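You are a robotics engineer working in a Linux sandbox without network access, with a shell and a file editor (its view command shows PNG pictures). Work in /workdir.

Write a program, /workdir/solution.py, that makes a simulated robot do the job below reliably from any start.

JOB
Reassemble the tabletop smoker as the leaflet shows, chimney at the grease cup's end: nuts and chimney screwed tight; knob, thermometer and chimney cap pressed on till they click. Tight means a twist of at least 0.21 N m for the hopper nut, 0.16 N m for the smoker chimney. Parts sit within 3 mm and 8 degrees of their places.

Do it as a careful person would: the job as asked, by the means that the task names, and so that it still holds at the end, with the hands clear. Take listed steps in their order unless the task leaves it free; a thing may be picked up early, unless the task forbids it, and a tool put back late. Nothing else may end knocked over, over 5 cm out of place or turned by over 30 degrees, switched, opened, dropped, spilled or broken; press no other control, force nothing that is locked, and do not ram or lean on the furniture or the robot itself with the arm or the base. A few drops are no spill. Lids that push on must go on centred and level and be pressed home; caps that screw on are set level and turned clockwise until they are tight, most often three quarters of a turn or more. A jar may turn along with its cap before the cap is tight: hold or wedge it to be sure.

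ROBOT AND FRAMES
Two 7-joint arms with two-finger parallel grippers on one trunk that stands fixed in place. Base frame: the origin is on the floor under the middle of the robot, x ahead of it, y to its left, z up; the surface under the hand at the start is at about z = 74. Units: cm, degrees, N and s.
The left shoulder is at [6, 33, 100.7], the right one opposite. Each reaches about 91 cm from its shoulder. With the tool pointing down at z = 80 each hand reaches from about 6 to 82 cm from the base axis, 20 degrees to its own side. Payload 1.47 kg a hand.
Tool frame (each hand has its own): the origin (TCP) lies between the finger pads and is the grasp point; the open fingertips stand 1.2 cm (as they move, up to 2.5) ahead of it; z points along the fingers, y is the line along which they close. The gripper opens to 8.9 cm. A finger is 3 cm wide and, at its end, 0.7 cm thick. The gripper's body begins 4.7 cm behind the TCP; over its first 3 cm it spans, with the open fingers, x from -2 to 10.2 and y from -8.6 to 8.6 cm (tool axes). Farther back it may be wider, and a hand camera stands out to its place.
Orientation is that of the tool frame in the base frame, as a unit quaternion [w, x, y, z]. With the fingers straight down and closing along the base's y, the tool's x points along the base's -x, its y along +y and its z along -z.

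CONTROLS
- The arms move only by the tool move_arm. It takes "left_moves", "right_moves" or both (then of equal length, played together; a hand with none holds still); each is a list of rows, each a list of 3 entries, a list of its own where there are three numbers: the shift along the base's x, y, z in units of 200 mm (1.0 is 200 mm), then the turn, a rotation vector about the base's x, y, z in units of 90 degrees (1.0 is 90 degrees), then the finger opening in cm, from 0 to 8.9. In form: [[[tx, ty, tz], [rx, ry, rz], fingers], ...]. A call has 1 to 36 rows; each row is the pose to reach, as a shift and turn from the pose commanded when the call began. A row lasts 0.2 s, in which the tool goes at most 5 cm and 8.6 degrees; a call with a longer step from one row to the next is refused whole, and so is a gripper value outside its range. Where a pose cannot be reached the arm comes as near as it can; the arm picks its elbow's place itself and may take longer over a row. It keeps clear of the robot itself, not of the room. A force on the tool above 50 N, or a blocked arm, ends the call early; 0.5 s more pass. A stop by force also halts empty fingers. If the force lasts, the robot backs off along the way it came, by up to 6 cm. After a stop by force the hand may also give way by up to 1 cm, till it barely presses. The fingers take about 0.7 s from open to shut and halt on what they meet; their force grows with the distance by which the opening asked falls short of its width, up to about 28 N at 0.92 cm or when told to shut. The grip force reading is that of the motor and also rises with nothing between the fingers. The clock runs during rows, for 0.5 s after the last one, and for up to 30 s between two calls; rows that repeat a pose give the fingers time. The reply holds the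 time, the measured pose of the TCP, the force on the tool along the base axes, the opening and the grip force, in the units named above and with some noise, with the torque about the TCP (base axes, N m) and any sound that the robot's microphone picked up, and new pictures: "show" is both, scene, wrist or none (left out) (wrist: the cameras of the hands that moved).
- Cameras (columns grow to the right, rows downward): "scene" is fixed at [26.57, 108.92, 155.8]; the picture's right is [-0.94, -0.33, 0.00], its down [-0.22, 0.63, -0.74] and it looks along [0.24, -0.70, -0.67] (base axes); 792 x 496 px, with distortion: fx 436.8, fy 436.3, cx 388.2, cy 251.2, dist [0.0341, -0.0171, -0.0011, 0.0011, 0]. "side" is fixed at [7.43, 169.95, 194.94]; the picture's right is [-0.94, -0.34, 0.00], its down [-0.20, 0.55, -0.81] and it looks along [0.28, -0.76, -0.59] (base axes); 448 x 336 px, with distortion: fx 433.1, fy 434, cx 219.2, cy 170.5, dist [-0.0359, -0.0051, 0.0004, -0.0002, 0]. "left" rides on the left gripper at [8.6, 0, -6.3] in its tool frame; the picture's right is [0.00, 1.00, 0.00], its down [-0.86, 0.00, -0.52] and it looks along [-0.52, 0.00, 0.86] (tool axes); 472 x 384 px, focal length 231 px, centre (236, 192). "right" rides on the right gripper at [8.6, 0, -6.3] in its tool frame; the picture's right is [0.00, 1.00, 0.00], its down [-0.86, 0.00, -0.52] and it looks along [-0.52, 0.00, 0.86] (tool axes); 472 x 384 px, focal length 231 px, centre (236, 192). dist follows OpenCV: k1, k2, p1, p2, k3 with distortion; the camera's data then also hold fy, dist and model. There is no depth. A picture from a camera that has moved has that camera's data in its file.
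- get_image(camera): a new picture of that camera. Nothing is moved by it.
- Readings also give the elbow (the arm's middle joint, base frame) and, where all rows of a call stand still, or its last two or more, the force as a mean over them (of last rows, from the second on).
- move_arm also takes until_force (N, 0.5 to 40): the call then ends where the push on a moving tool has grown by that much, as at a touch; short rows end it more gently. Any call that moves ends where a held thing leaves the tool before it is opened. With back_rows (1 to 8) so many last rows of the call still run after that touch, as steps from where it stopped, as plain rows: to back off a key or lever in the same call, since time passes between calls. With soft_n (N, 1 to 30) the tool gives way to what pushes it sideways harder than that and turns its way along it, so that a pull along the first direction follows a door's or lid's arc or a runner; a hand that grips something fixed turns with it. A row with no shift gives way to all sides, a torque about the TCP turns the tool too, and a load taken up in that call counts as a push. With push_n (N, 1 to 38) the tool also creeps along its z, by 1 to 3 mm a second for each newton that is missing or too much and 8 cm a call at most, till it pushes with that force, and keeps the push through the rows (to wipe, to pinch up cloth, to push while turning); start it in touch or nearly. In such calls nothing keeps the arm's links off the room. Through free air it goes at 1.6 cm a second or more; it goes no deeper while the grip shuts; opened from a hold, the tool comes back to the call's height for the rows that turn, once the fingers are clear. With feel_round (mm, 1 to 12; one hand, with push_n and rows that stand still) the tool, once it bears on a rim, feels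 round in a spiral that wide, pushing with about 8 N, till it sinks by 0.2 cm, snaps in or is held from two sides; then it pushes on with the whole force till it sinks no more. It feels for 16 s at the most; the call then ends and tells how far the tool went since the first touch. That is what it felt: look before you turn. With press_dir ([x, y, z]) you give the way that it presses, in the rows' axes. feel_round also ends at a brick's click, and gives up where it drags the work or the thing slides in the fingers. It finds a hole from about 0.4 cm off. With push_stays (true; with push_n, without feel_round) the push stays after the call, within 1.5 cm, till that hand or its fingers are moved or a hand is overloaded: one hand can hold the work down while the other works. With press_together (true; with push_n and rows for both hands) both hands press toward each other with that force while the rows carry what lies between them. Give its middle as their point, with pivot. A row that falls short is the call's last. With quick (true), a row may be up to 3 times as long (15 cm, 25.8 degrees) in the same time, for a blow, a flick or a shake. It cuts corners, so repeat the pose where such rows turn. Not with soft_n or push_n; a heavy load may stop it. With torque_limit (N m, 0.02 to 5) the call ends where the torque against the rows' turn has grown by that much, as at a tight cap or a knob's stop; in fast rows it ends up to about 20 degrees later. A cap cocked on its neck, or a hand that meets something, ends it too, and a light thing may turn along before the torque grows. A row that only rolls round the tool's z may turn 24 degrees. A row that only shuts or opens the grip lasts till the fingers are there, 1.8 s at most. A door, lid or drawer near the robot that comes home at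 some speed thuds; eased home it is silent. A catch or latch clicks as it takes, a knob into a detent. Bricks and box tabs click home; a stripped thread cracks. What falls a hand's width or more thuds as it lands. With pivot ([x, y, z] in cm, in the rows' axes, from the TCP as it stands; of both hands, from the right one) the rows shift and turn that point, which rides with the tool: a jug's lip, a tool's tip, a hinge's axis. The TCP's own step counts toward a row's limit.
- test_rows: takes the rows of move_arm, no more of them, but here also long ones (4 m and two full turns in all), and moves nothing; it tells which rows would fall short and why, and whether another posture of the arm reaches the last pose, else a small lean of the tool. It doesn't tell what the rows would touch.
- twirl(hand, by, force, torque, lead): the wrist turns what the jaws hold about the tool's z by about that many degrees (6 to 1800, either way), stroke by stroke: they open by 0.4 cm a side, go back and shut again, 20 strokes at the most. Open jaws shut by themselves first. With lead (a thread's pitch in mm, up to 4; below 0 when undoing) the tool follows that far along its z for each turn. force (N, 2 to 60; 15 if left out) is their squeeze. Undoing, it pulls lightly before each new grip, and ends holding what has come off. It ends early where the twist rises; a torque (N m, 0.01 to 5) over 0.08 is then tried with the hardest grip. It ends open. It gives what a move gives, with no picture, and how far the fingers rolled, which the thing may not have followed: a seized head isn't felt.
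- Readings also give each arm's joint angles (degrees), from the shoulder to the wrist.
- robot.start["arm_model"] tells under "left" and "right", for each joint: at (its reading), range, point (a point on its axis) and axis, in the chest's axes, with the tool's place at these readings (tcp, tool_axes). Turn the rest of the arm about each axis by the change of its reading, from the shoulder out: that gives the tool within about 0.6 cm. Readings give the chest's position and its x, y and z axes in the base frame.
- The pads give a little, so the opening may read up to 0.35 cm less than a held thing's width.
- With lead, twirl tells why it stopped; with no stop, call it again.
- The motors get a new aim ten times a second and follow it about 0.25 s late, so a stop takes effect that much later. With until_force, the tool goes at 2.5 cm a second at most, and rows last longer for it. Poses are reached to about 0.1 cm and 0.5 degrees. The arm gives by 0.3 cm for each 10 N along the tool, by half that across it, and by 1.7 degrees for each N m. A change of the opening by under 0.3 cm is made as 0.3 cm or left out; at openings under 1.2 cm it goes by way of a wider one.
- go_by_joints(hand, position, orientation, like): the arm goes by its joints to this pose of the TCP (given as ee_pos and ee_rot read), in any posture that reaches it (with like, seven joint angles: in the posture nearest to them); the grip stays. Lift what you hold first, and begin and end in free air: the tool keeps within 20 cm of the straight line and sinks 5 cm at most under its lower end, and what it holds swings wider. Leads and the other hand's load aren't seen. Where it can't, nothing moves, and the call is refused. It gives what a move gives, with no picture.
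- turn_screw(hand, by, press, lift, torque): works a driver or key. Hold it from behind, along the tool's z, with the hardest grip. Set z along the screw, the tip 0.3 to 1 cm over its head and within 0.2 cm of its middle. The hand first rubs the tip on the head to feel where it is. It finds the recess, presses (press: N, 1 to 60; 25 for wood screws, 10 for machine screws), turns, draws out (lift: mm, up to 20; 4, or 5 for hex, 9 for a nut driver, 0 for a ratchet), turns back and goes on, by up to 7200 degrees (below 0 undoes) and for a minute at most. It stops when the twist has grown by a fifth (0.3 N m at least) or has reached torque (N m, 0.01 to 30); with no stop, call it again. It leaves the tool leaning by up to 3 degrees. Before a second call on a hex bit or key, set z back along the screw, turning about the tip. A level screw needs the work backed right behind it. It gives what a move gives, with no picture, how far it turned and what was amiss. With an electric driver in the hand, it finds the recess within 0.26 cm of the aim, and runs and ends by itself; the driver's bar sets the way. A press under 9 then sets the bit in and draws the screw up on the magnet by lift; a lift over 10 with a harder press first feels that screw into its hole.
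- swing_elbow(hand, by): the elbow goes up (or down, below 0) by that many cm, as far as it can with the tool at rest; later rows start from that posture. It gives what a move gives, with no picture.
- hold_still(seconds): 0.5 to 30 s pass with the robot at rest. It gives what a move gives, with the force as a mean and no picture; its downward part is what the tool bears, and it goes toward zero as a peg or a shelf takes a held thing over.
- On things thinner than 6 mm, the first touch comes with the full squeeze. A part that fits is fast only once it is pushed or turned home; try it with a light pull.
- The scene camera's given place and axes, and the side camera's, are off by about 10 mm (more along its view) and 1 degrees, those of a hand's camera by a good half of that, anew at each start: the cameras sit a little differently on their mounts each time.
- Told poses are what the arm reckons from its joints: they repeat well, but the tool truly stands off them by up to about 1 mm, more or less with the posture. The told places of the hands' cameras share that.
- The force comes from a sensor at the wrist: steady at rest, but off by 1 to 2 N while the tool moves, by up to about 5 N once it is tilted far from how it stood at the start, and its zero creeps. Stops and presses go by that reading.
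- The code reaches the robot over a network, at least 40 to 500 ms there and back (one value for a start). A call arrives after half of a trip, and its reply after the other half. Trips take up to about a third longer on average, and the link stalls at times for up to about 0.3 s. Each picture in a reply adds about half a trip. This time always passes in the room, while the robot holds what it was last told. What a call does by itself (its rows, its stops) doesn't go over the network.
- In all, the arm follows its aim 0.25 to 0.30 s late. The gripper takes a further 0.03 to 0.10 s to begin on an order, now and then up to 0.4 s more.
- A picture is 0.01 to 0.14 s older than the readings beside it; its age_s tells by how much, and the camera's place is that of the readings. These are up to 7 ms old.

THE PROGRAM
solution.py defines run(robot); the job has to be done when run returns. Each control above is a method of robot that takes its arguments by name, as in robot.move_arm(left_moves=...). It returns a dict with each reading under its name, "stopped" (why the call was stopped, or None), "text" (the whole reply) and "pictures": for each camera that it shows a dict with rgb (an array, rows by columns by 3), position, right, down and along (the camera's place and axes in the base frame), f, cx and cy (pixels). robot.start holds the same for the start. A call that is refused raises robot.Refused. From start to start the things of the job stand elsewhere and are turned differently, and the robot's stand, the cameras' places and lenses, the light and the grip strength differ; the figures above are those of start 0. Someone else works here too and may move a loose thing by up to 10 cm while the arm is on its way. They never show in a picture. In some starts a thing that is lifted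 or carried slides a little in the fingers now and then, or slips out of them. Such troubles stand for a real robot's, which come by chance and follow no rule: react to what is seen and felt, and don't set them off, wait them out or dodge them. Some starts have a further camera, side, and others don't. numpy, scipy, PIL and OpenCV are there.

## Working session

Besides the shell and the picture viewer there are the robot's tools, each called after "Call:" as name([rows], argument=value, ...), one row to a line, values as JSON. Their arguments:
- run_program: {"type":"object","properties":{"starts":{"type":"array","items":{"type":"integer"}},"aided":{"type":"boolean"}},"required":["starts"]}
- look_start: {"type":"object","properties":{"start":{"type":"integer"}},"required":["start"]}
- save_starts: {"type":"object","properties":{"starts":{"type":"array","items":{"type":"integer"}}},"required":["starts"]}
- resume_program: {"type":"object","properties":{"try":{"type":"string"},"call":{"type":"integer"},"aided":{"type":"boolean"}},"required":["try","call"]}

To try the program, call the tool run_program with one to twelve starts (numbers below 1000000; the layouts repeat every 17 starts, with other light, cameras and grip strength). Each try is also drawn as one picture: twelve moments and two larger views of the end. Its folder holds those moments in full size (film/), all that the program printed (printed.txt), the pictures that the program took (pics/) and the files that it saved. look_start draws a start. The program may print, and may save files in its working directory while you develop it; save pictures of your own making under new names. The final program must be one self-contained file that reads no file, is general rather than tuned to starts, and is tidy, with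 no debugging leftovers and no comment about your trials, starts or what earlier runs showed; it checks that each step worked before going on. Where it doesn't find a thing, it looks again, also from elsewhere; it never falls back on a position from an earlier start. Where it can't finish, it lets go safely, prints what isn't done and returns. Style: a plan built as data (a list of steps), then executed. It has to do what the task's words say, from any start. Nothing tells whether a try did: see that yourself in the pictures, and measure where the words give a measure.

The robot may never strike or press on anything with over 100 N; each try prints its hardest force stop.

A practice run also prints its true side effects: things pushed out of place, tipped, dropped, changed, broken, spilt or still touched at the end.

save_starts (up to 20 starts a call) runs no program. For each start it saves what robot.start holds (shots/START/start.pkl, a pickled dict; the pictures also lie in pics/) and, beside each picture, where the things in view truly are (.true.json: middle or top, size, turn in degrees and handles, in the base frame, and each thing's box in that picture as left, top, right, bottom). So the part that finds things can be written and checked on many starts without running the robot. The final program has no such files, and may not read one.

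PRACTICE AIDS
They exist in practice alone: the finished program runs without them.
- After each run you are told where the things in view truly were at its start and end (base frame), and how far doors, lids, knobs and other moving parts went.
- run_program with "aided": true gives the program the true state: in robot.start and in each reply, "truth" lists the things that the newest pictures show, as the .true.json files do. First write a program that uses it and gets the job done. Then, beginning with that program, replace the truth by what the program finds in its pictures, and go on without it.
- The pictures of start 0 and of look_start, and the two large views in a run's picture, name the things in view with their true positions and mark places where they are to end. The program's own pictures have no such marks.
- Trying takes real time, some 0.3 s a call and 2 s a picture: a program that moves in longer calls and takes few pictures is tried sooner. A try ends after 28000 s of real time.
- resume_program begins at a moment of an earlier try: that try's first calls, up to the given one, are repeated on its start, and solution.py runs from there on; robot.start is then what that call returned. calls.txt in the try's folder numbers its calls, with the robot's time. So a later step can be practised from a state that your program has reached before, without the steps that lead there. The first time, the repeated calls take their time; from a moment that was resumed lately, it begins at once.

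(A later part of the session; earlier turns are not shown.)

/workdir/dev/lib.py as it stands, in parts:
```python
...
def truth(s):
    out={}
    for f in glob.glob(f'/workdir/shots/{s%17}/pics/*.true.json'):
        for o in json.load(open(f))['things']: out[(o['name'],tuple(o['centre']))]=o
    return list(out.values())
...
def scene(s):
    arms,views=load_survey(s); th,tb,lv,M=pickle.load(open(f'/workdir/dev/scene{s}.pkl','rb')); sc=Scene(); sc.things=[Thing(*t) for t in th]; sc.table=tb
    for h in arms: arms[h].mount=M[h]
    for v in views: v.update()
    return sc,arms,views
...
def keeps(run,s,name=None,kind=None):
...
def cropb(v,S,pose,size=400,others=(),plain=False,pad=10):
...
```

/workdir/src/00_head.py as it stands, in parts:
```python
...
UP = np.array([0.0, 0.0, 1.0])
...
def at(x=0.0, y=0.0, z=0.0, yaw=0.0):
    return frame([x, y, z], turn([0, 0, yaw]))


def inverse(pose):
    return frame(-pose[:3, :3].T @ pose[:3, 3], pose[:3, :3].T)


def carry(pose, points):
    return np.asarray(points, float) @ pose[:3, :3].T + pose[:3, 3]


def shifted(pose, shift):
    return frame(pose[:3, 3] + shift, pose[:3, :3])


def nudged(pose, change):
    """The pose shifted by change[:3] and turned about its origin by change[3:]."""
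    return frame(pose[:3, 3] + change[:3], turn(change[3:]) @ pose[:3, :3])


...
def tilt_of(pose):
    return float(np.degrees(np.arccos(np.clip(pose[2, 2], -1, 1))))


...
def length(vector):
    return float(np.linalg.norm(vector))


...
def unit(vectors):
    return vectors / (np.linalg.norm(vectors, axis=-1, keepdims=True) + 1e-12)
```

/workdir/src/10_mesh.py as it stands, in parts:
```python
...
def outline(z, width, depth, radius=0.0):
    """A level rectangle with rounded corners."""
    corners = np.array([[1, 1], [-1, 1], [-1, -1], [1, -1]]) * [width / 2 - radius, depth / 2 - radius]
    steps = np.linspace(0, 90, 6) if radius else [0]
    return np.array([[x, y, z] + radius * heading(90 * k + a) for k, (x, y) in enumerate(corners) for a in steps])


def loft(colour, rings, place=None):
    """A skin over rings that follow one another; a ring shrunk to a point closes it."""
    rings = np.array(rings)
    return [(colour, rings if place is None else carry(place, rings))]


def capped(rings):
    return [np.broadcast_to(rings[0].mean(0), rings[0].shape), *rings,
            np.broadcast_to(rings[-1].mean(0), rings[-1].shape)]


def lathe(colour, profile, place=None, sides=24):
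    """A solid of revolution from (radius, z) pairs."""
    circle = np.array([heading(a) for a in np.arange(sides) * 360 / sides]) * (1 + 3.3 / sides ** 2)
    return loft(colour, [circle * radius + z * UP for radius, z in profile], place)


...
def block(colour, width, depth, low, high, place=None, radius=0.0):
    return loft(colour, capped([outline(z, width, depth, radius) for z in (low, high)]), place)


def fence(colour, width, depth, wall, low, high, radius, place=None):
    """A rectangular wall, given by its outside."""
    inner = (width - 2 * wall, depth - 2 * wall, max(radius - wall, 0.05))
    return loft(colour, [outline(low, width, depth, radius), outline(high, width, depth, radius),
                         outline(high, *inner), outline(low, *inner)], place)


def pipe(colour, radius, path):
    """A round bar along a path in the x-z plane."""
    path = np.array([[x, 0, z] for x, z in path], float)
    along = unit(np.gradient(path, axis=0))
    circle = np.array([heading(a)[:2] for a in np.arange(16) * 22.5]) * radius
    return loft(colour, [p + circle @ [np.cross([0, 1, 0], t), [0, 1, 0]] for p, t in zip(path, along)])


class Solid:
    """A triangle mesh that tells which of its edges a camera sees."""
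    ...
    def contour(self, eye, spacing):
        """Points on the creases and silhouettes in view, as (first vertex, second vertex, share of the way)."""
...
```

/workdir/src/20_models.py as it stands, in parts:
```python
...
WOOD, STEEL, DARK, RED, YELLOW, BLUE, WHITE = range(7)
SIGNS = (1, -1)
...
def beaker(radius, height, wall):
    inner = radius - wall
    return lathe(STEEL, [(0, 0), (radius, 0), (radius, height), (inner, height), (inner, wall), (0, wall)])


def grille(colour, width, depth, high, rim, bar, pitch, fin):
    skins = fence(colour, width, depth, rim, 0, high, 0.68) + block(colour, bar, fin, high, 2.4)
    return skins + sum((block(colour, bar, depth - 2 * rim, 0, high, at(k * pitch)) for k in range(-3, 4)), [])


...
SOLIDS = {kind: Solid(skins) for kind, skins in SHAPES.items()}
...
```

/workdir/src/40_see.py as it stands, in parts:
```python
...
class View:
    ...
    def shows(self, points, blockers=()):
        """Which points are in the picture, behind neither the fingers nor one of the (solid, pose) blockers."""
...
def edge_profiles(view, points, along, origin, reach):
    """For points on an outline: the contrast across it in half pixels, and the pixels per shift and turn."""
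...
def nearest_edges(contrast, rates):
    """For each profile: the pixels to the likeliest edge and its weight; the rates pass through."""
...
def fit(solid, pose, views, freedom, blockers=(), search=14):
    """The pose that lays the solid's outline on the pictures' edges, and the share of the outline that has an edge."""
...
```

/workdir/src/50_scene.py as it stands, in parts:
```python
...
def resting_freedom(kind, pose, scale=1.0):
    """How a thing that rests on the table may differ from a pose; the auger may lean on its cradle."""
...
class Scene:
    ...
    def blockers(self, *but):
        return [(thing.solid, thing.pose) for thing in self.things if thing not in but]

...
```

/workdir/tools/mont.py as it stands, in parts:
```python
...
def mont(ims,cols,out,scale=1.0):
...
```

```bash
cd /workdir; grep -h "feel_round" runs/012_start*/log.txt | sed -E 's/.*\[([0-9]+)\].*time_s: ([0-9.]+).*joint angles: [^|]*\|/\1 \2/' | sed -E 's/\| stops so far.*//' | cut -c1-330 | head -24
```

```text
169 112.9 the right tool went since the first touch: [-0.81, 0.41, -0.82] | stopped in row 2 (right hand): it sank and bears again, or is held from two sides; the commanded pose is now the measured one
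305 201.4 the right tool went since the first touch: [-0.33, 0.03, -0.01]
376 242.7 the right tool went since the first touch: [-0.05, -0.24, -1.1] | stopped in row 2 (right hand): it sank and bears again, or is held from two sides; the commanded pose is now the measured one
457 290.7 the right tool went since the first touch: [0.08, 0.78, -0.43] | stopped in row 2 (right hand): it sank and bears again, or is held from two sides; the commanded pose is now the measured one
633 402.2 the right tool went since the first touch: [0.13, 0.08, -0.17]
760 479.6 the right tool went since the first touch: [0.04, 0.1, -0.19]
877 542.8 the left tool went since the first touch: [-0.04, 0.36, -0.03]
1116 700.5 the left tool went since the first touch: [-0.61, -0.02, -0.31]
1202 750.1 the left tool went since the first touch: [0.06, -0.02, -1.56] | stopped in row 2 (left hand): it sank and bears again, or is held from two sides; the commanded pose is now the measured one
1302 820.0 the right tool went since the first touch: [-0.59, 0.07, -0.96] | stopped in row 2 (right hand): it sank and bears again, or is held from two sides; the commanded pose is now the measured one
1381 865.0 the right tool went since the first touch: [-0.27, -0.22, -0.53] | stopped in row 2 (right hand): it sank and bears again, or is held from two sides; the commanded pose is now the measured one
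1512 928.8 the left tool went since the first touch: [-0.5, 0.42, -0.53]
1676 1017.3 the left tool went since the first touch: [-0.47, -0.28, -0.35]
1958 1139.0 the left tool went since the first touch: [-0.16, 0.23, -1.66] | heard: snap | stopped in row 2 (left hand): it sank and bears again, or is held from two sides; the commanded pose is now the measured one
230 163.1 the right tool went since the first touch: [-0.18, -0.19, 0.02]
859 648.2 the right tool went since the first touch: [0.01, 0.01, -0.02] | stopped in row 2 (right hand): it sank and bears again, or is held from two sides; the commanded pose is now the measured one
1079 813.6 the right tool went since the first touch: [0.01, 0.04, -0.03] | stopped in row 2 (right hand): it sank and bears again, or is held from two sides; the commanded pose is now the measured one
1795 1310.5 the left tool went since the first touch: [0.17, 0.14, -0.62] | stopped in row 2 (left hand): it sank and bears again, or is held from two sides; the commanded pose is now the measured one
1969 1412.5 the left tool went since the first touch: [0.02, -0.03, -0.5]
237 171.8 the right tool went since the first touch: [0.04, -0.4, -1.16] | stopped in row 2 (right hand): it sank and bears again, or is held from two sides; the commanded pose is now the measured one
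501 338.1 the right tool went since the first touch: [-0.12, 0.01, -0.19]
615 398.3 the right tool went since the first touch: [0.03, 0.08, -0.22]
868 550.2 the right tool went since the first touch: [0.01, 0.02, -0.1] | stopped in row 2 (right hand): it sank and bears again, or is held from two sides; the commanded pose is now the measured one
1772 1168.2 the left tool went since the first touch: [0.07, 0.0, -1.14] | heard: snap | stopped in row 2 (left hand): it sank and bears again, or is held from two sides; the commanded pose is now the measured one
```

```bash
cd /workdir; cat > dev/t.py <<'E'
from dev.lib import *
import sys
plain='-p' in sys.argv; args=[a for a in sys.argv[1:] if a[0]!='-']
ims=[]
for spec in args:
    kind,names,starts=spec.split(':')
    for s in starts.split(','):
        for K in keeps('012',s,names,kind)[:len(names.split(','))]:
            S=K.thing.solid
            pose=K.thing.pose
            if K.name=='take':
                pose,e=fit(S,pose,K.views,resting_freedom(kind,pose),K.scene.blockers(K.thing))
            if K.name in('grip','seat'): pose=K.views[-1].tool@K.hold
            for v in K.views[-1:]:
                ims.append(cropb(v,S,pose,240,plain=plain))
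mont(ims[:24],6,'v/a.png')
E
python -m dev.t motor:take,grip,check:4,9 nut:take,grip,check:4,10 knob:take,grip,check:4,10 thermometer:take,grip,check:10 cap:take,grip,check:10 -p
```

```text
(no output)
```

View /workdir/v/a.png

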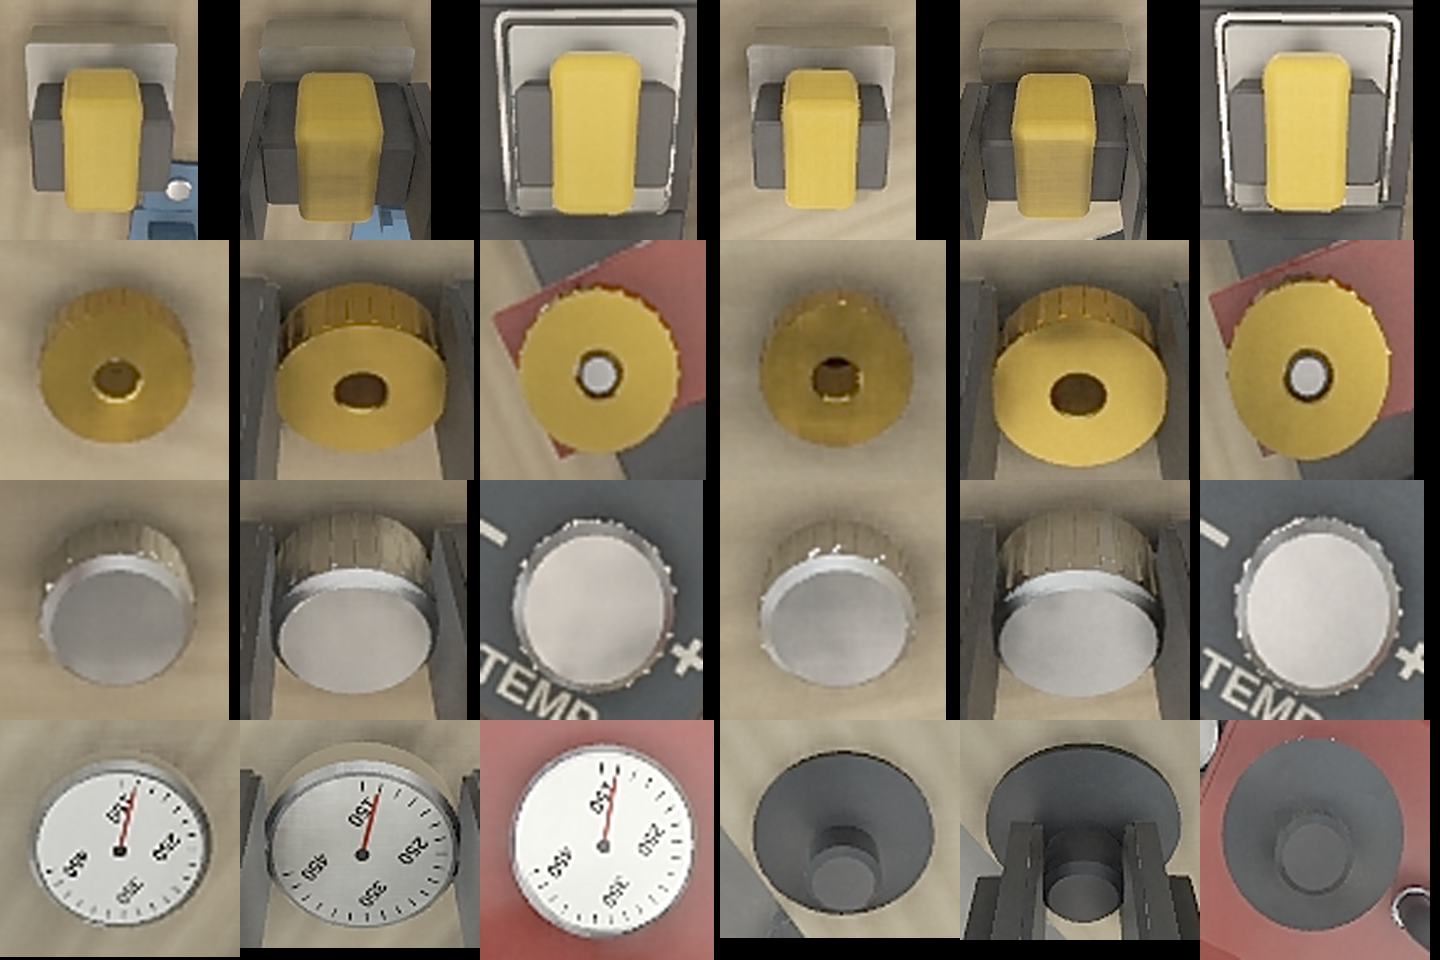

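```bash
cd /workdir; cat > dev/pfit.py <<'E'
from dev.lib import *
def instances(kind,runs=('012',),starts=(1,4,5,9,10),names='take,grip',upright=None):
    out=[]
    for run in runs:
      for s in starts:
        try: Ks=keeps(run,s,names,kind)
        except IndexError: continue
        for K in Ks:
            S=K.thing.solid; pose=K.thing.pose; B=K.scene.blockers(K.thing)
            if upright is not None and (tilt_of(pose)<40)!=upright: continue
            if K.name!='check':
                pose=shifted(pose,(K.scene.level-carry(pose,S.vertices)[:,2].min())*UP*(kind not in('auger','cover')))
            pose,e=fit(S,pose,K.views,resting_freedom(kind,pose),B)
            if e>.3: out.append([pose,K.views,B,s,K.name])
    return out
def pfit(build,par,inst,fixed=(),ranges=(4,3,2,2,1.5,1.5),zsd=.05,prior=.3,size=240,tilt=0.01):
    names=[k for k in par if k not in fixed]; par=dict(par); par0=dict(par); n=len(inst); z0=[i[0][2,3] for i in inst]
    for rng in ranges:
        S=Solid(build(**par)); dV=[(np.concatenate([r.reshape(-1,3) for c,r in build(**{**par,k:par[k]+.01})])-S.vertices)/.01 for k in names]
        Js=[];rs=[];ws=[]
        for i,(pose,views,B,s,nm) in enumerate(inst):
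            for v in views:
                eye=carry(inverse(pose),v.eye); a,b,t=S.contour(eye,length(eye-S.middle)/130); t=t[:,None]
                P=carry(pose,S.vertices[a]*(1-t)+S.vertices[b]*t); ok=v.shows(P,B); a,b,t,P=a[ok],b[ok],t[ok],P[ok]
                if len(P)<3: continue
                D=unit(S.vertices[b]-S.vertices[a])@pose[:3,:3].T
                m,w,G=nearest_edges(*edge_profiles(v,P,D,pose[:3,3],rng))
                J=np.zeros((len(P),6*n+len(names))); J[:,6*i:6*i+6]=G
                for k,d in enumerate(dV): J[:,6*n+k]=(((d[a]*(1-t)+d[b]*t)@pose[:3,:3].T)*G[:,:3]).sum(1)
                Js.append(J); rs.append(m); ws.append(w)
        J=np.concatenate(Js); r=np.concatenate(rs); w=np.concatenate(ws); x=np.zeros(J.shape[1])
        pr=np.r_[np.tile([.1,.1,10/zsd**2,1/tilt**2,1/tilt**2,.1],n),np.full(len(names),3/prior**2)]
        x0=np.r_[np.array([[0,0,z0[i]-inst[i][0][2,3],0,0,0] for i in range(n)]).ravel(),[par0[k]-par[k] for k in names]]
        for it in range(6):
            W=w/(1+((r-J@x)/(rng*.3))**2); H=J.T@(J*W[:,None])+np.diag(pr); x=np.linalg.solve(H,J.T@(W*r)+pr*x0)
        for i in range(n): inst[i][0]=nudged(inst[i][0],x[6*i:6*i+6])
        for k,d in zip(names,x[6*n:]): par[k]+=d
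    sd=np.sqrt(np.diag(np.linalg.inv(H)))[6*n:]
    print('n',n,'rms',np.sqrt((W*(r-J@x)**2).sum()/W.sum()).round(2),'edge %.2f'%((w*np.exp(-.5*((r-J@x)/.6)**2)).mean()),' '.join('%s=%.2f%s'%(k,par[k],'?' if s>.02 else '') for k,s in zip(names,sd)),'dz',np.round([inst[i][0][2,3]-z0[i] for i in range(n)],2))
    S=Solid(build(**par))
    return [cropb(v,S,i[0],size) for i in inst for v in i[1][-1:]]
def chamfered(c,w,d,lo,hi,e,place=None,r=0.0,foot=True):
    rings=[outline(lo,w,d,r),outline(hi-e,w,d,r),outline(hi,w-2*e,d-2*e,max(r-e,0.02) if r else 0)]
    return loft(c,capped(rings),place)
E
cat > dev/t.py <<'E'
from dev.pfit import *
ims=[]
ims+=pfit(lambda w,d,h:block(DARK,w,d,0,h),dict(w=5.6,d=2,h=5.6),instances('fan'))[2:8]
ims+=pfit(lambda w,d,h,cw,cd,ch,yw,yd,yh:block(STEEL,w,d,0,h)+block(DARK,cw,cd,h,ch)+block(YELLOW,yw,yd,h,yh,radius=.3),dict(w=4.6,d=5,h=1.8,cw=4,cd=2.47,ch=4.3,yw=2.1,yd=3.8,yh=4.55),instances('motor',starts=(0,4,5,9,10)))[2:8]
ims+=pfit(lambda r,lo,h,ri:lathe(YELLOW,[(ri,0),(1,0),(1,lo),(r,lo),(r,h),(ri,h),(ri,0)]),dict(r=1.45,lo=.3,h=1.45,ri=.45),instances('nut'))[2:8]
ims+=pfit(lambda r,h,r2,h2,lo:lathe(STEEL,[(0,lo),(r,lo),(r,h),(r2,h2),(0,h2)]),dict(r=1.5,h=1.55,r2=1.3,h2=1.8,lo=0),instances('knob'))[2:8]
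mont(ims,6,'v/a.png')
E
python -m dev.t
```

```text
n 10 rms 0.25 edge 0.64 w=5.38 d=1.86 h=5.90 dz [ 0.  0. -0.  0. -0.  0.  0. -0. -0. -0.]
n 9 rms 0.35 edge 0.60 w=4.62 d=5.00 h=1.69 cw=3.93 cd=2.32 ch=4.30 yw=2.15 yd=3.76 yh=4.26 dz [ 0.01  0.01 -0.02  0.    0.01 -0.02 -0.01  0.01  0.01]
n 21 rms 0.26 edge 0.81 r=1.46 lo=0.34 h=1.38 ri=0.43 dz [-0.01 -0.   -0.   -0.   -0.   -0.   -0.   -0.   -0.   -0.01  0.    0.01
  0.01 -0.    0.    0.    0.    0.    0.01 -0.01  0.  ]
n 10 rms 0.26 edge 0.74 r=1.48 h=1.45 r2=1.30 h2=1.69 lo=-0.14 dz [-0.01 -0.   -0.   -0.01  0.01  0.    0.    0.   -0.   -0.01]
```

View /workdir/v/a.png

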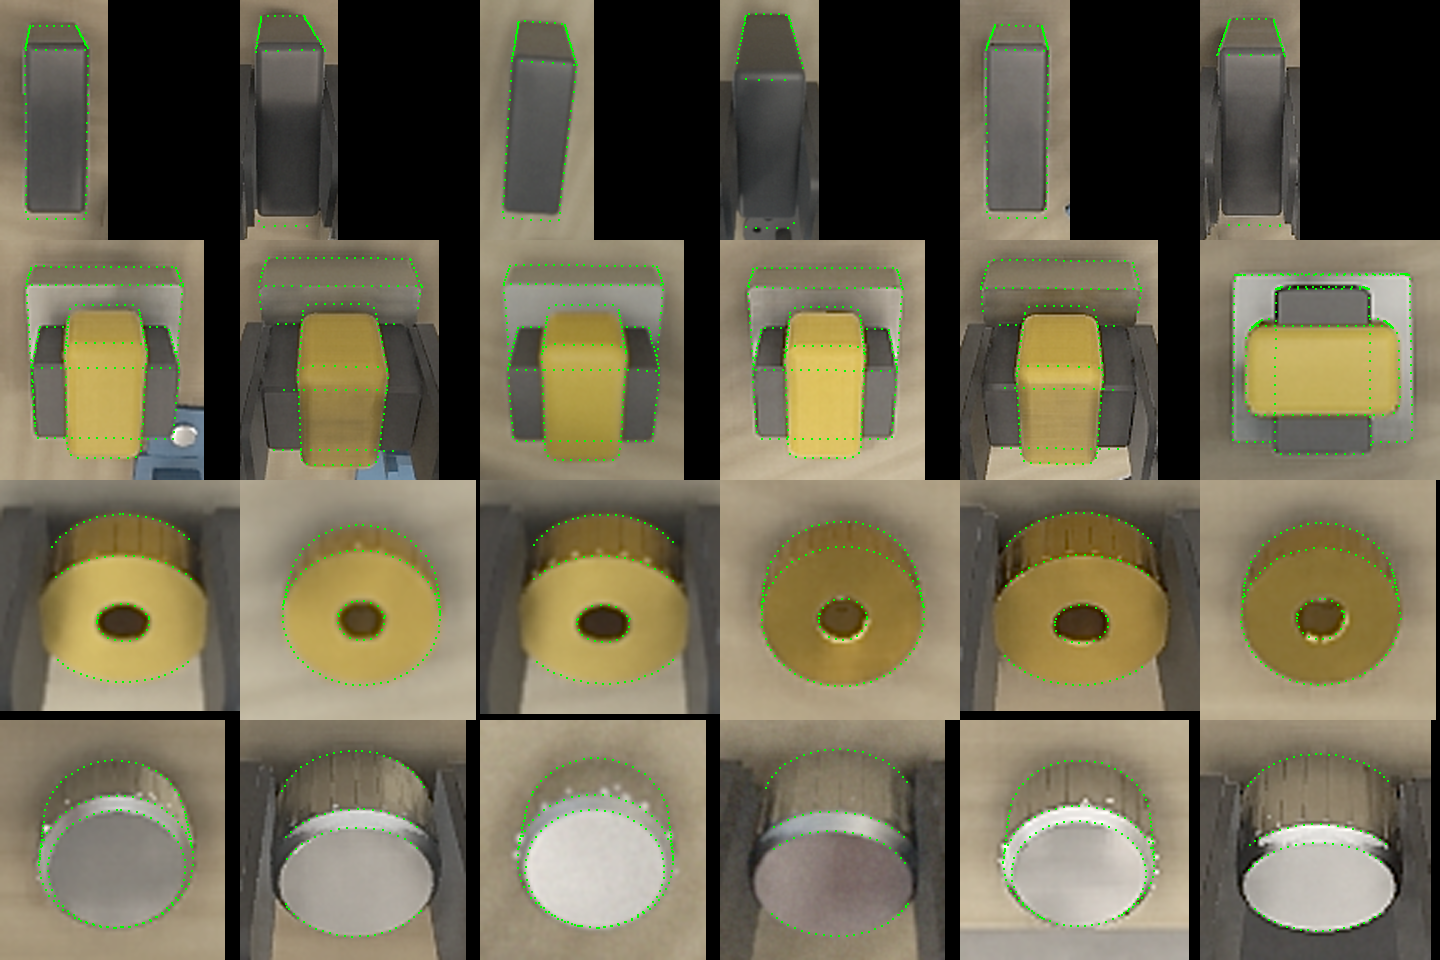

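```bash
cd /workdir; cat >> dev/pfit.py <<'E'
def rounded(c,w,d,lo,hi,e,place=None):
    return loft(c,capped([outline(lo,w,d,e)]+[outline(hi-e+e*np.sin(a),w-2*e*(1-np.cos(a)),d-2*e*(1-np.cos(a)),e*np.cos(a)+.001) for a in np.radians([0,22.5,45,67.5,90])]),place)
E
cat > dev/t.py <<'E'
from dev.pfit import *
ims=[]
for w,h in ((5.6,5.6),(5.2,5.2),(5.2,5.6)):
  I=instances('fan',names='take,check')
  ims+=pfit(lambda w,d,h,e:rounded(DARK,w,d,0,h,e),dict(w=w,d=2,h=h,e=.15),I,fixed=('e',),ranges=(6,5,4,3,2,2,1.5))[2:8]
  print([(i[3],i[4],(i[0][:2,3]-[o['centre'][:2] for o in truth(i[3]) if o['name']=='draft fan'][0]).round(2).tolist()) for i in I if i[4]=='take'])
mont(ims,6,'v/a.png')
E
python -m dev.t
```

```text
n 10 rms 0.31 edge 0.66 w=5.54 d=1.95 h=5.50? dz [ 0.   -0.   -0.01  0.    0.   -0.   -0.    0.01 -0.01  0.01]
[(1, 'take', [1.28, 0.45]), (4, 'take', [-0.04, 0.07]), (5, 'take', [-0.09, 0.05]), (9, 'take', [-0.03, -0.02]), (10, 'take', [-0.07, -0.05])]
n 10 rms 0.32 edge 0.65 w=5.54 d=1.95 h=5.49? dz [ 0.    0.   -0.    0.   -0.   -0.   -0.    0.01 -0.01  0.  ]
[(1, 'take', [1.28, 0.45]), (4, 'take', [-0.04, 0.07]), (5, 'take', [-0.09, 0.06]), (9, 'take', [-0.03, -0.01]), (10, 'take', [-0.07, -0.05])]
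n 10 rms 0.32 edge 0.65 w=5.53 d=1.95 h=5.51? dz [ 0.    0.   -0.01  0.   -0.   -0.   -0.    0.01 -0.01  0.01]
[(1, 'take', [1.31, 0.46]), (4, 'take', [-0.04, 0.07]), (5, 'take', [-0.09, 0.05]), (9, 'take', [-0.03, -0.02]), (10, 'take', [-0.07, -0.04])]
```

View /workdir/v/a.png

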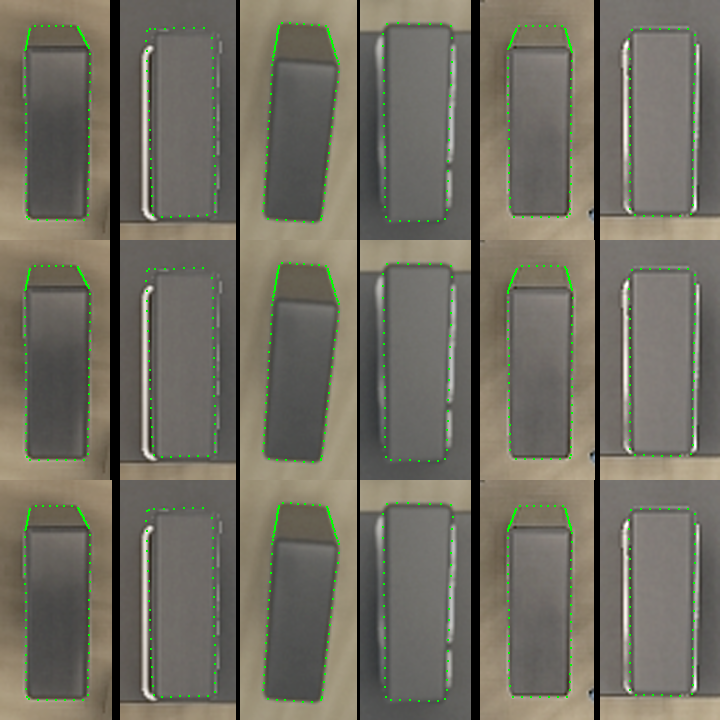

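```bash
cd /workdir; cat > dev/t.py <<'E'
from dev.pfit import *
ims=[]; S=(0,4,5,9,10)
def err(I,name): print('   ',[(i[3],min([(carry(i[0],i[5] if len(i)>5 else [0,0,0])[:2]-o['centre'][:2]).round(2).tolist() for o in truth(i[3]) if o['name']==name]+[[99,99]],key=length)) for i in I if i[4]=='take'])
I=instances('motor',starts=S,names='take,grip,check')
ims+=pfit(lambda w,d,h,cw,cd,ch,yw,yd,yh,yl:block(STEEL,w,d,0,h)+block(DARK,cw,cd,h,ch)+rounded(YELLOW,yw,yd,yl,yh,.3),dict(w=4.6,d=5,h=1.75,cw=3.95,cd=2.35,ch=4.3,yw=2.2,yd=3.8,yh=4.55,yl=2.1),I)[3:9]; err(I,'auger motor')
I=instances('thermometer',starts=(0,1,4,5,9,10),names='take,grip,check')
ims+=pfit(lambda r,h,r2,h2,lo:lathe(WHITE,[(0,0),(.25,0),(.25,lo),(r,lo),(r,h),(r2,h2),(0,h2)]),dict(r=2.1,h=3.8,r2=1.93,h2=3.95,lo=2.9),I)[:6]
ims+=[ims[0]*0]*(-len(ims)%6)
I=instances('cap',starts=(0,1,4,5,9,10),names='take,grip')
ims+=pfit(lambda r,h,r2,h2,h3:lathe(DARK,[(0,0),(r,0),(r,h),(r2,h2),(r2,h3),(0,h3)]),dict(r=2.6,h=.2,r2=.98,h2=1.23,h3=2.36),I)[:6]
I=instances('chimney',starts=(0,1,4,5,9,10),names='take,grip',upright=True)
ims+=pfit(lambda r,h,ri,r2,h2,r3,h3:lathe(STEEL,[(ri,0),(r,0),(r,h),(ri,h),(ri,0)])+lathe(STEEL,[(0,6),(r2,6),(r2,h2),(r3,h2),(r3,h3),(0,h3)],sides=16),dict(r=1.8,h=6.5,ri=1.5,r2=.6,h2=7,r3=.27,h3=8.4),I)[:6]
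mont(ims,6,'v/a.png')
E
python -m dev.t
```

```text
n 13 rms 0.35 edge 0.68 w=4.62 d=5.02 h=1.75 cw=3.94 cd=2.30 ch=4.34 yw=2.18 yd=3.73 yh=4.50 yl=2.20 dz [ 0.    0.02 -0.02 -0.01  0.02  0.    0.03 -0.03 -0.02  0.    0.    0.
  0.02]
    [(0, [-0.05, -0.05]), (4, [0.07, 0.09]), (5, [0.05, 0.05]), (9, [-0.03, -0.01]), (10, [0.03, -0.03])]
n 14 rms 0.32 edge 0.69 r=1.92 h=4.01? r2=1.92 h2=3.88 lo=2.45? dz [-0. -0.  0.  0.  0.  0.  0. -0. -0. -0. -0. -0. -0.  0.]
n 8 rms 0.27 edge 0.71 r=2.62 h=0.04 r2=1.00 h2=1.20? h3=2.36 dz [ 0.   -0.    0.01  0.01 -0.   -0.01  0.01  0.01]
n 8 rms 0.34 edge 0.60 r=1.81 h=6.55 ri=1.50 r2=0.60 h2=7.20 r3=0.29 h3=8.46 dz [ 0.   -0.01  0.02  0.    0.01 -0.    0.    0.  ]
```

View /workdir/v/a.png

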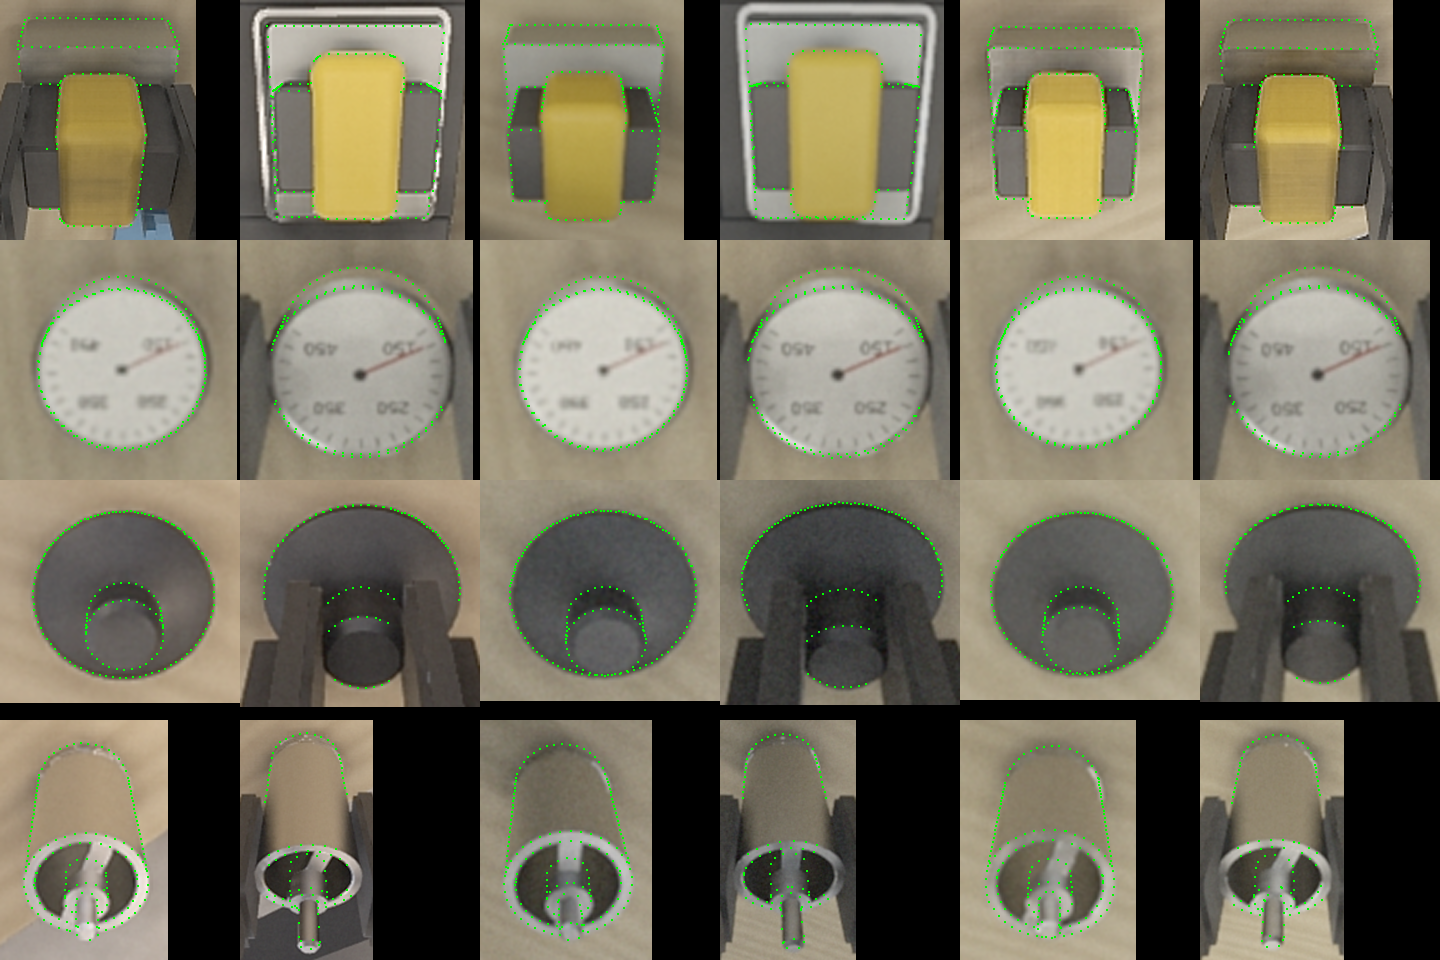

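```bash
cd /workdir; cat > dev/t.py <<'E'
from dev.pfit import *
ims=[]; S=(0,4,5,9,10)
def err(I,name): print('   ',[(i[3],min([(carry(i[0],i[5] if len(i)>5 else [0,0,0])[:2]-o['centre'][:2]).round(2).tolist() for o in truth(i[3]) if o['name']==name]+[[99,99]],key=length)) for i in I if i[4]=='take'])
I=instances('thermometer',starts=(0,1,4,5,9,10),names='take,grip,check')
pfit(lambda r,h,r2,h2,lo:lathe(WHITE,[(0,0),(.25,0),(.25,lo),(r,lo),(r,h),(r2,h2),(0,h2)]),dict(r=2.1,h=3.7,r2=1.93,h2=3.88,lo=2.8),I,fixed=('r',),ranges=(2,1.5,1.5))
def hop(w0,d0,w1,d1,h1,h2,iw,idd,hl,lw,ld,ew,el,e0,e1,hy,hr,R):
    skins = loft(RED, [outline(0, 7.7, 6.0, 0.7), outline(0, w0, d0, 1), outline(h1, w1, d1, R),
                       outline(h2, w1, d1, R), outline(h2, iw, idd, R-.3), outline(hl, iw, idd, R-.3),
                       outline(hl, lw, ld, 0.96), outline(4.1, lw, ld, 0.96), outline(0, 7.7, 6.0, 0.7)])
    for k in SIGNS:
        skins += block(RED, ew, el-4.5, e0, e1, at(0, k * (el+4.5)/2))
        skins += lathe(RED, [(hr+.01, e1), (hr, e1+.02), (hr-.01, e1)], at(0, k * hy), 16)
    return skins
I=instances('hopper',starts=S,names='take,grip')
ims+=pfit(hop,dict(w0=8.3,d0=6.6,w1=11,d1=9,h1=4.1,h2=9.1,iw=10.4,idd=8.4,hl=6.15,lw=9.08,ld=7.08,ew=3.2,el=10.8,e0=6.9,e1=7.2,hy=9.2,hr=.47,R=1.92),I,size=360)[:4]; err(I,'small pellet hopper')
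def hd(w,d,z0,z1,z2,d2,cx,cy,cr,ch,ci,tx,ty,tr,th,ti,ax,ah,ar):
    skins = loft(RED, capped([outline(z0, w, d), outline(z1, w, d), outline(z2, w, d2)]))
    skins += lathe(STEEL, [(cr, z2), (cr, ch), (ci, ch), (ci, z2)], at(cx, cy))
    skins += lathe(STEEL, [(tr, z2), (tr, th), (ti, th), (ti, z2)], at(tx, ty))
    arch = [(ax, z2), (ax, ah-1), (ax-.3, ah-.3), (ax-1, ah)]
    return skins + pipe(DARK, ar, [(-x, z) for x, z in arch] + arch[::-1])
I=instances('hood',starts=(0,1,4,5,9,10),names='take,grip')
ims+=pfit(hd,dict(w=26.6,d=18.6,z0=.3,z1=3.46,z2=6.7,d2=11.6,cx=9.2,cy=-1.2,cr=2.27,ch=8,ci=1.87,tx=-8.8,ty=1.2,tr=.93,th=7.16,ti=.32,ax=3.5,ah=10,ar=.68),I,size=360)[:4]; err(I,'smoker hood')
I=instances('cover',starts=S,names='take,grip')
ims+=pfit(lambda w,d,lo,hi,R,r1,h1,r2,h2:block(RED,w,d,lo,hi,radius=R)+lathe(DARK,[(r1,hi),(r1,h1),(r2,h1),(r2,h2),(0,h2)]),dict(w=11.2,d=9.2,lo=.5,hi=.8,R=2,r1=.9,h1=1.9,r2=1.18,h2=3),I,size=360)[:2]; err(I,'hopper cover')
I=instances('auger',starts=S,names='take,grip'); err(I,'pellet auger')
ims+=[cropb(i[1][-1],SOLIDS['auger'],i[0],360) for i in I[:2]]
mont(ims,4,'v/a.png')
for k,n in (('cup','grease cup'),('pot','fire pot')):
  I=instances(k,starts=S); pfit(lambda r,h,w:beaker(r,h,w),dict(r=SOLIDS[k].radius,h=SOLIDS[k].vertices[:,2].max(),w=.24),I); err(I,n)
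I=instances('plate',starts=S); pfit(lambda r,h,r2,h2:lathe(DARK,[(0,0),(r,0),(r,h),(r2,h),(r2,h2),(0,h2)]),dict(r=2.43,h=.37,r2=.49,h2=4),I); err(I,'burn plate')
I=instances('baffle',starts=S); pfit(lambda w,d,h,fw,fd,fh:block(STEEL,w,d,h-.2,h)+block(STEEL,fw,fd,h,fh)+sum((block(STEEL,w,.2,0,h-.2,at(0,k*(d/2-.1))) for k in SIGNS),[]),dict(w=12,d=10,h=4.84,fw=4,fd=.3,fh=6.25),I); err(I,'heat baffle')
I=instances('pan',starts=S); pfit(lambda w,d,h,f,fw,fd,fh:fence(STEEL,w,d,.2,0,h,.82)+block(STEEL,w-.1,d-.1,0,f,radius=.82)+block(STEEL,fw,fd,f,fh),dict(w=25.3,d=15.6,h=.82,f=.26,fw=6,fd=.3,fh=1.8),I); err(I,'small drip pan')
I=instances('guard',starts=S); pfit(lambda w,d,h,rim,bar,p,fin:grille(STEEL,w,d,h,rim,bar,p,fin),dict(w=9.4,d=7.4,h=.35,rim=.53,bar=.39,p=1.18,fin=3.2),I); err(I,'hopper guard')
I=instances('grate',starts=S); pfit(lambda w,d,h,rim,bar,p,fin:grille(STEEL,w,d,h,rim,bar,p,fin),dict(w=12.6,d=17.5,h=.4,rim=.6,bar=.43,p=1.57,fin=3.5),I); err(I,'half grate')
E
python -m dev.t | sed 's/ dz .*//' | grep -v '^ *[-0-9. ]*\]*$'
```

```text
n 14 rms 0.39 edge 0.59 h=3.42 r2=1.91 h2=3.88 lo=2.77?
n 10 rms 0.32 edge 0.69 w0=8.92? d0=6.63 w1=11.04 d1=8.98 h1=3.99? h2=8.94 iw=10.38 idd=8.41 hl=6.03 lw=9.14 ld=7.30 ew=3.17 el=10.78 e0=6.53 e1=7.00 hy=9.21 hr=0.49 R=1.88
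    [(0, [0.02, -0.09]), (4, [0.13, 0.07]), (5, [0.04, 0.08]), (9, [0.03, 0.01]), (10, [0.04, -0.01])]
n 11 rms 0.25 edge 0.74 w=26.54 d=18.55 z0=0.30? z1=3.46 z2=6.65 d2=11.63 cx=9.20 cy=-1.20 cr=2.28 ch=7.92 ci=1.84 tx=-8.81 ty=1.20 tr=0.92 th=7.05 ti=0.26 ax=3.52 ah=9.94 ar=0.66
    [(0, [0.01, -0.08]), (1, [0.01, 0.01]), (4, [-0.02, -0.01]), (4, [0.03, 0.01]), (9, [0.0, 0.06]), (10, [0.01, -0.02])]
n 13 rms 0.21 edge 0.86 w=11.22 d=9.23 lo=0.70 hi=0.71 R=1.99 r1=0.91? h1=1.81 r2=1.19 h2=2.81
    [(0, [-0.03, -0.11]), (0, [-0.02, -0.1]), (4, [0.08, 0.01]), (5, [0.08, 0.06]), (5, [0.09, 0.08]), (9, [-0.04, 0.05]), (9, [8.31, -0.08]), (10, [0.02, -0.07])]
    [(4, [0.1, 0.14]), (5, [-0.1, -0.28]), (9, [0.02, 1.6]), (10, [0.07, -0.11])]
n 10 rms 0.33 edge 0.61 r=2.21 h=4.72 w=0.20
    [(0, [0.09, 0.01]), (4, [-0.01, 0.01]), (5, [0.05, 0.03]), (9, [-0.07, 0.05]), (10, [-0.01, 0.03])]
n 10 rms 0.31 edge 0.64 r=2.81 h=3.57 w=0.17
    [(0, [0.06, 0.01]), (4, [0.06, 0.05]), (5, [-0.04, 0.11]), (9, [0.01, -0.03]), (10, [0.05, 0.01])]
n 10 rms 0.28 edge 0.70 r=2.43 h=0.28 r2=0.50 h2=3.83
    [(0, [0.01, -0.05]), (4, [0.06, 0.0]), (5, [-0.07, 0.14]), (9, [-0.02, 0.01]), (10, [-0.06, -0.01])]
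n 11 rms 0.32 edge 0.67 w=11.88 d=9.85 h=4.93 fw=3.93? fd=0.22 fh=6.22?
    [(0, [0.02, -0.01]), (0, [0.04, -0.01]), (4, [0.13, 0.15]), (5, [0.04, 0.09]), (9, [0.06, 0.04]), (10, [-0.03, -0.03])]
n 10 rms 0.42 edge 0.59 w=24.90? d=15.51 h=0.91 f=0.28? fw=5.90? fd=0.25 fh=1.87?
    [(0, [0.02, 0.0]), (4, [0.15, 0.04]), (5, [0.12, 0.13]), (9, [-0.01, 0.04]), (10, [-0.04, 0.03])]
n 10 rms 0.27 edge 0.81 w=9.54 d=7.51 h=0.11 rim=0.51 bar=0.32 p=1.19 fin=3.26
    [(0, [-0.03, -0.08]), (4, [0.04, 0.03]), (5, [0.06, -0.0]), (9, [-0.01, 0.11]), (10, [0.02, -0.05])]
n 22 rms 0.26 edge 0.79 w=12.58 d=17.53 h=0.48 rim=0.53 bar=0.39 p=1.57 fin=3.31
    [(0, [-0.1, -0.07]), (0, [-0.08, -0.08]), (0, [-0.06, -0.08]), (4, [0.08, 0.02]), (4, [0.1, 0.04]), (5, [0.07, 0.02]), (5, [0.06, 0.04]), (9, [-0.05, 0.12]), (9, [-0.04, 0.12]), (9, [-0.02, 0.05]), (10, [-0.06, -0.09]), (10, [0.05, -0.03])]
```

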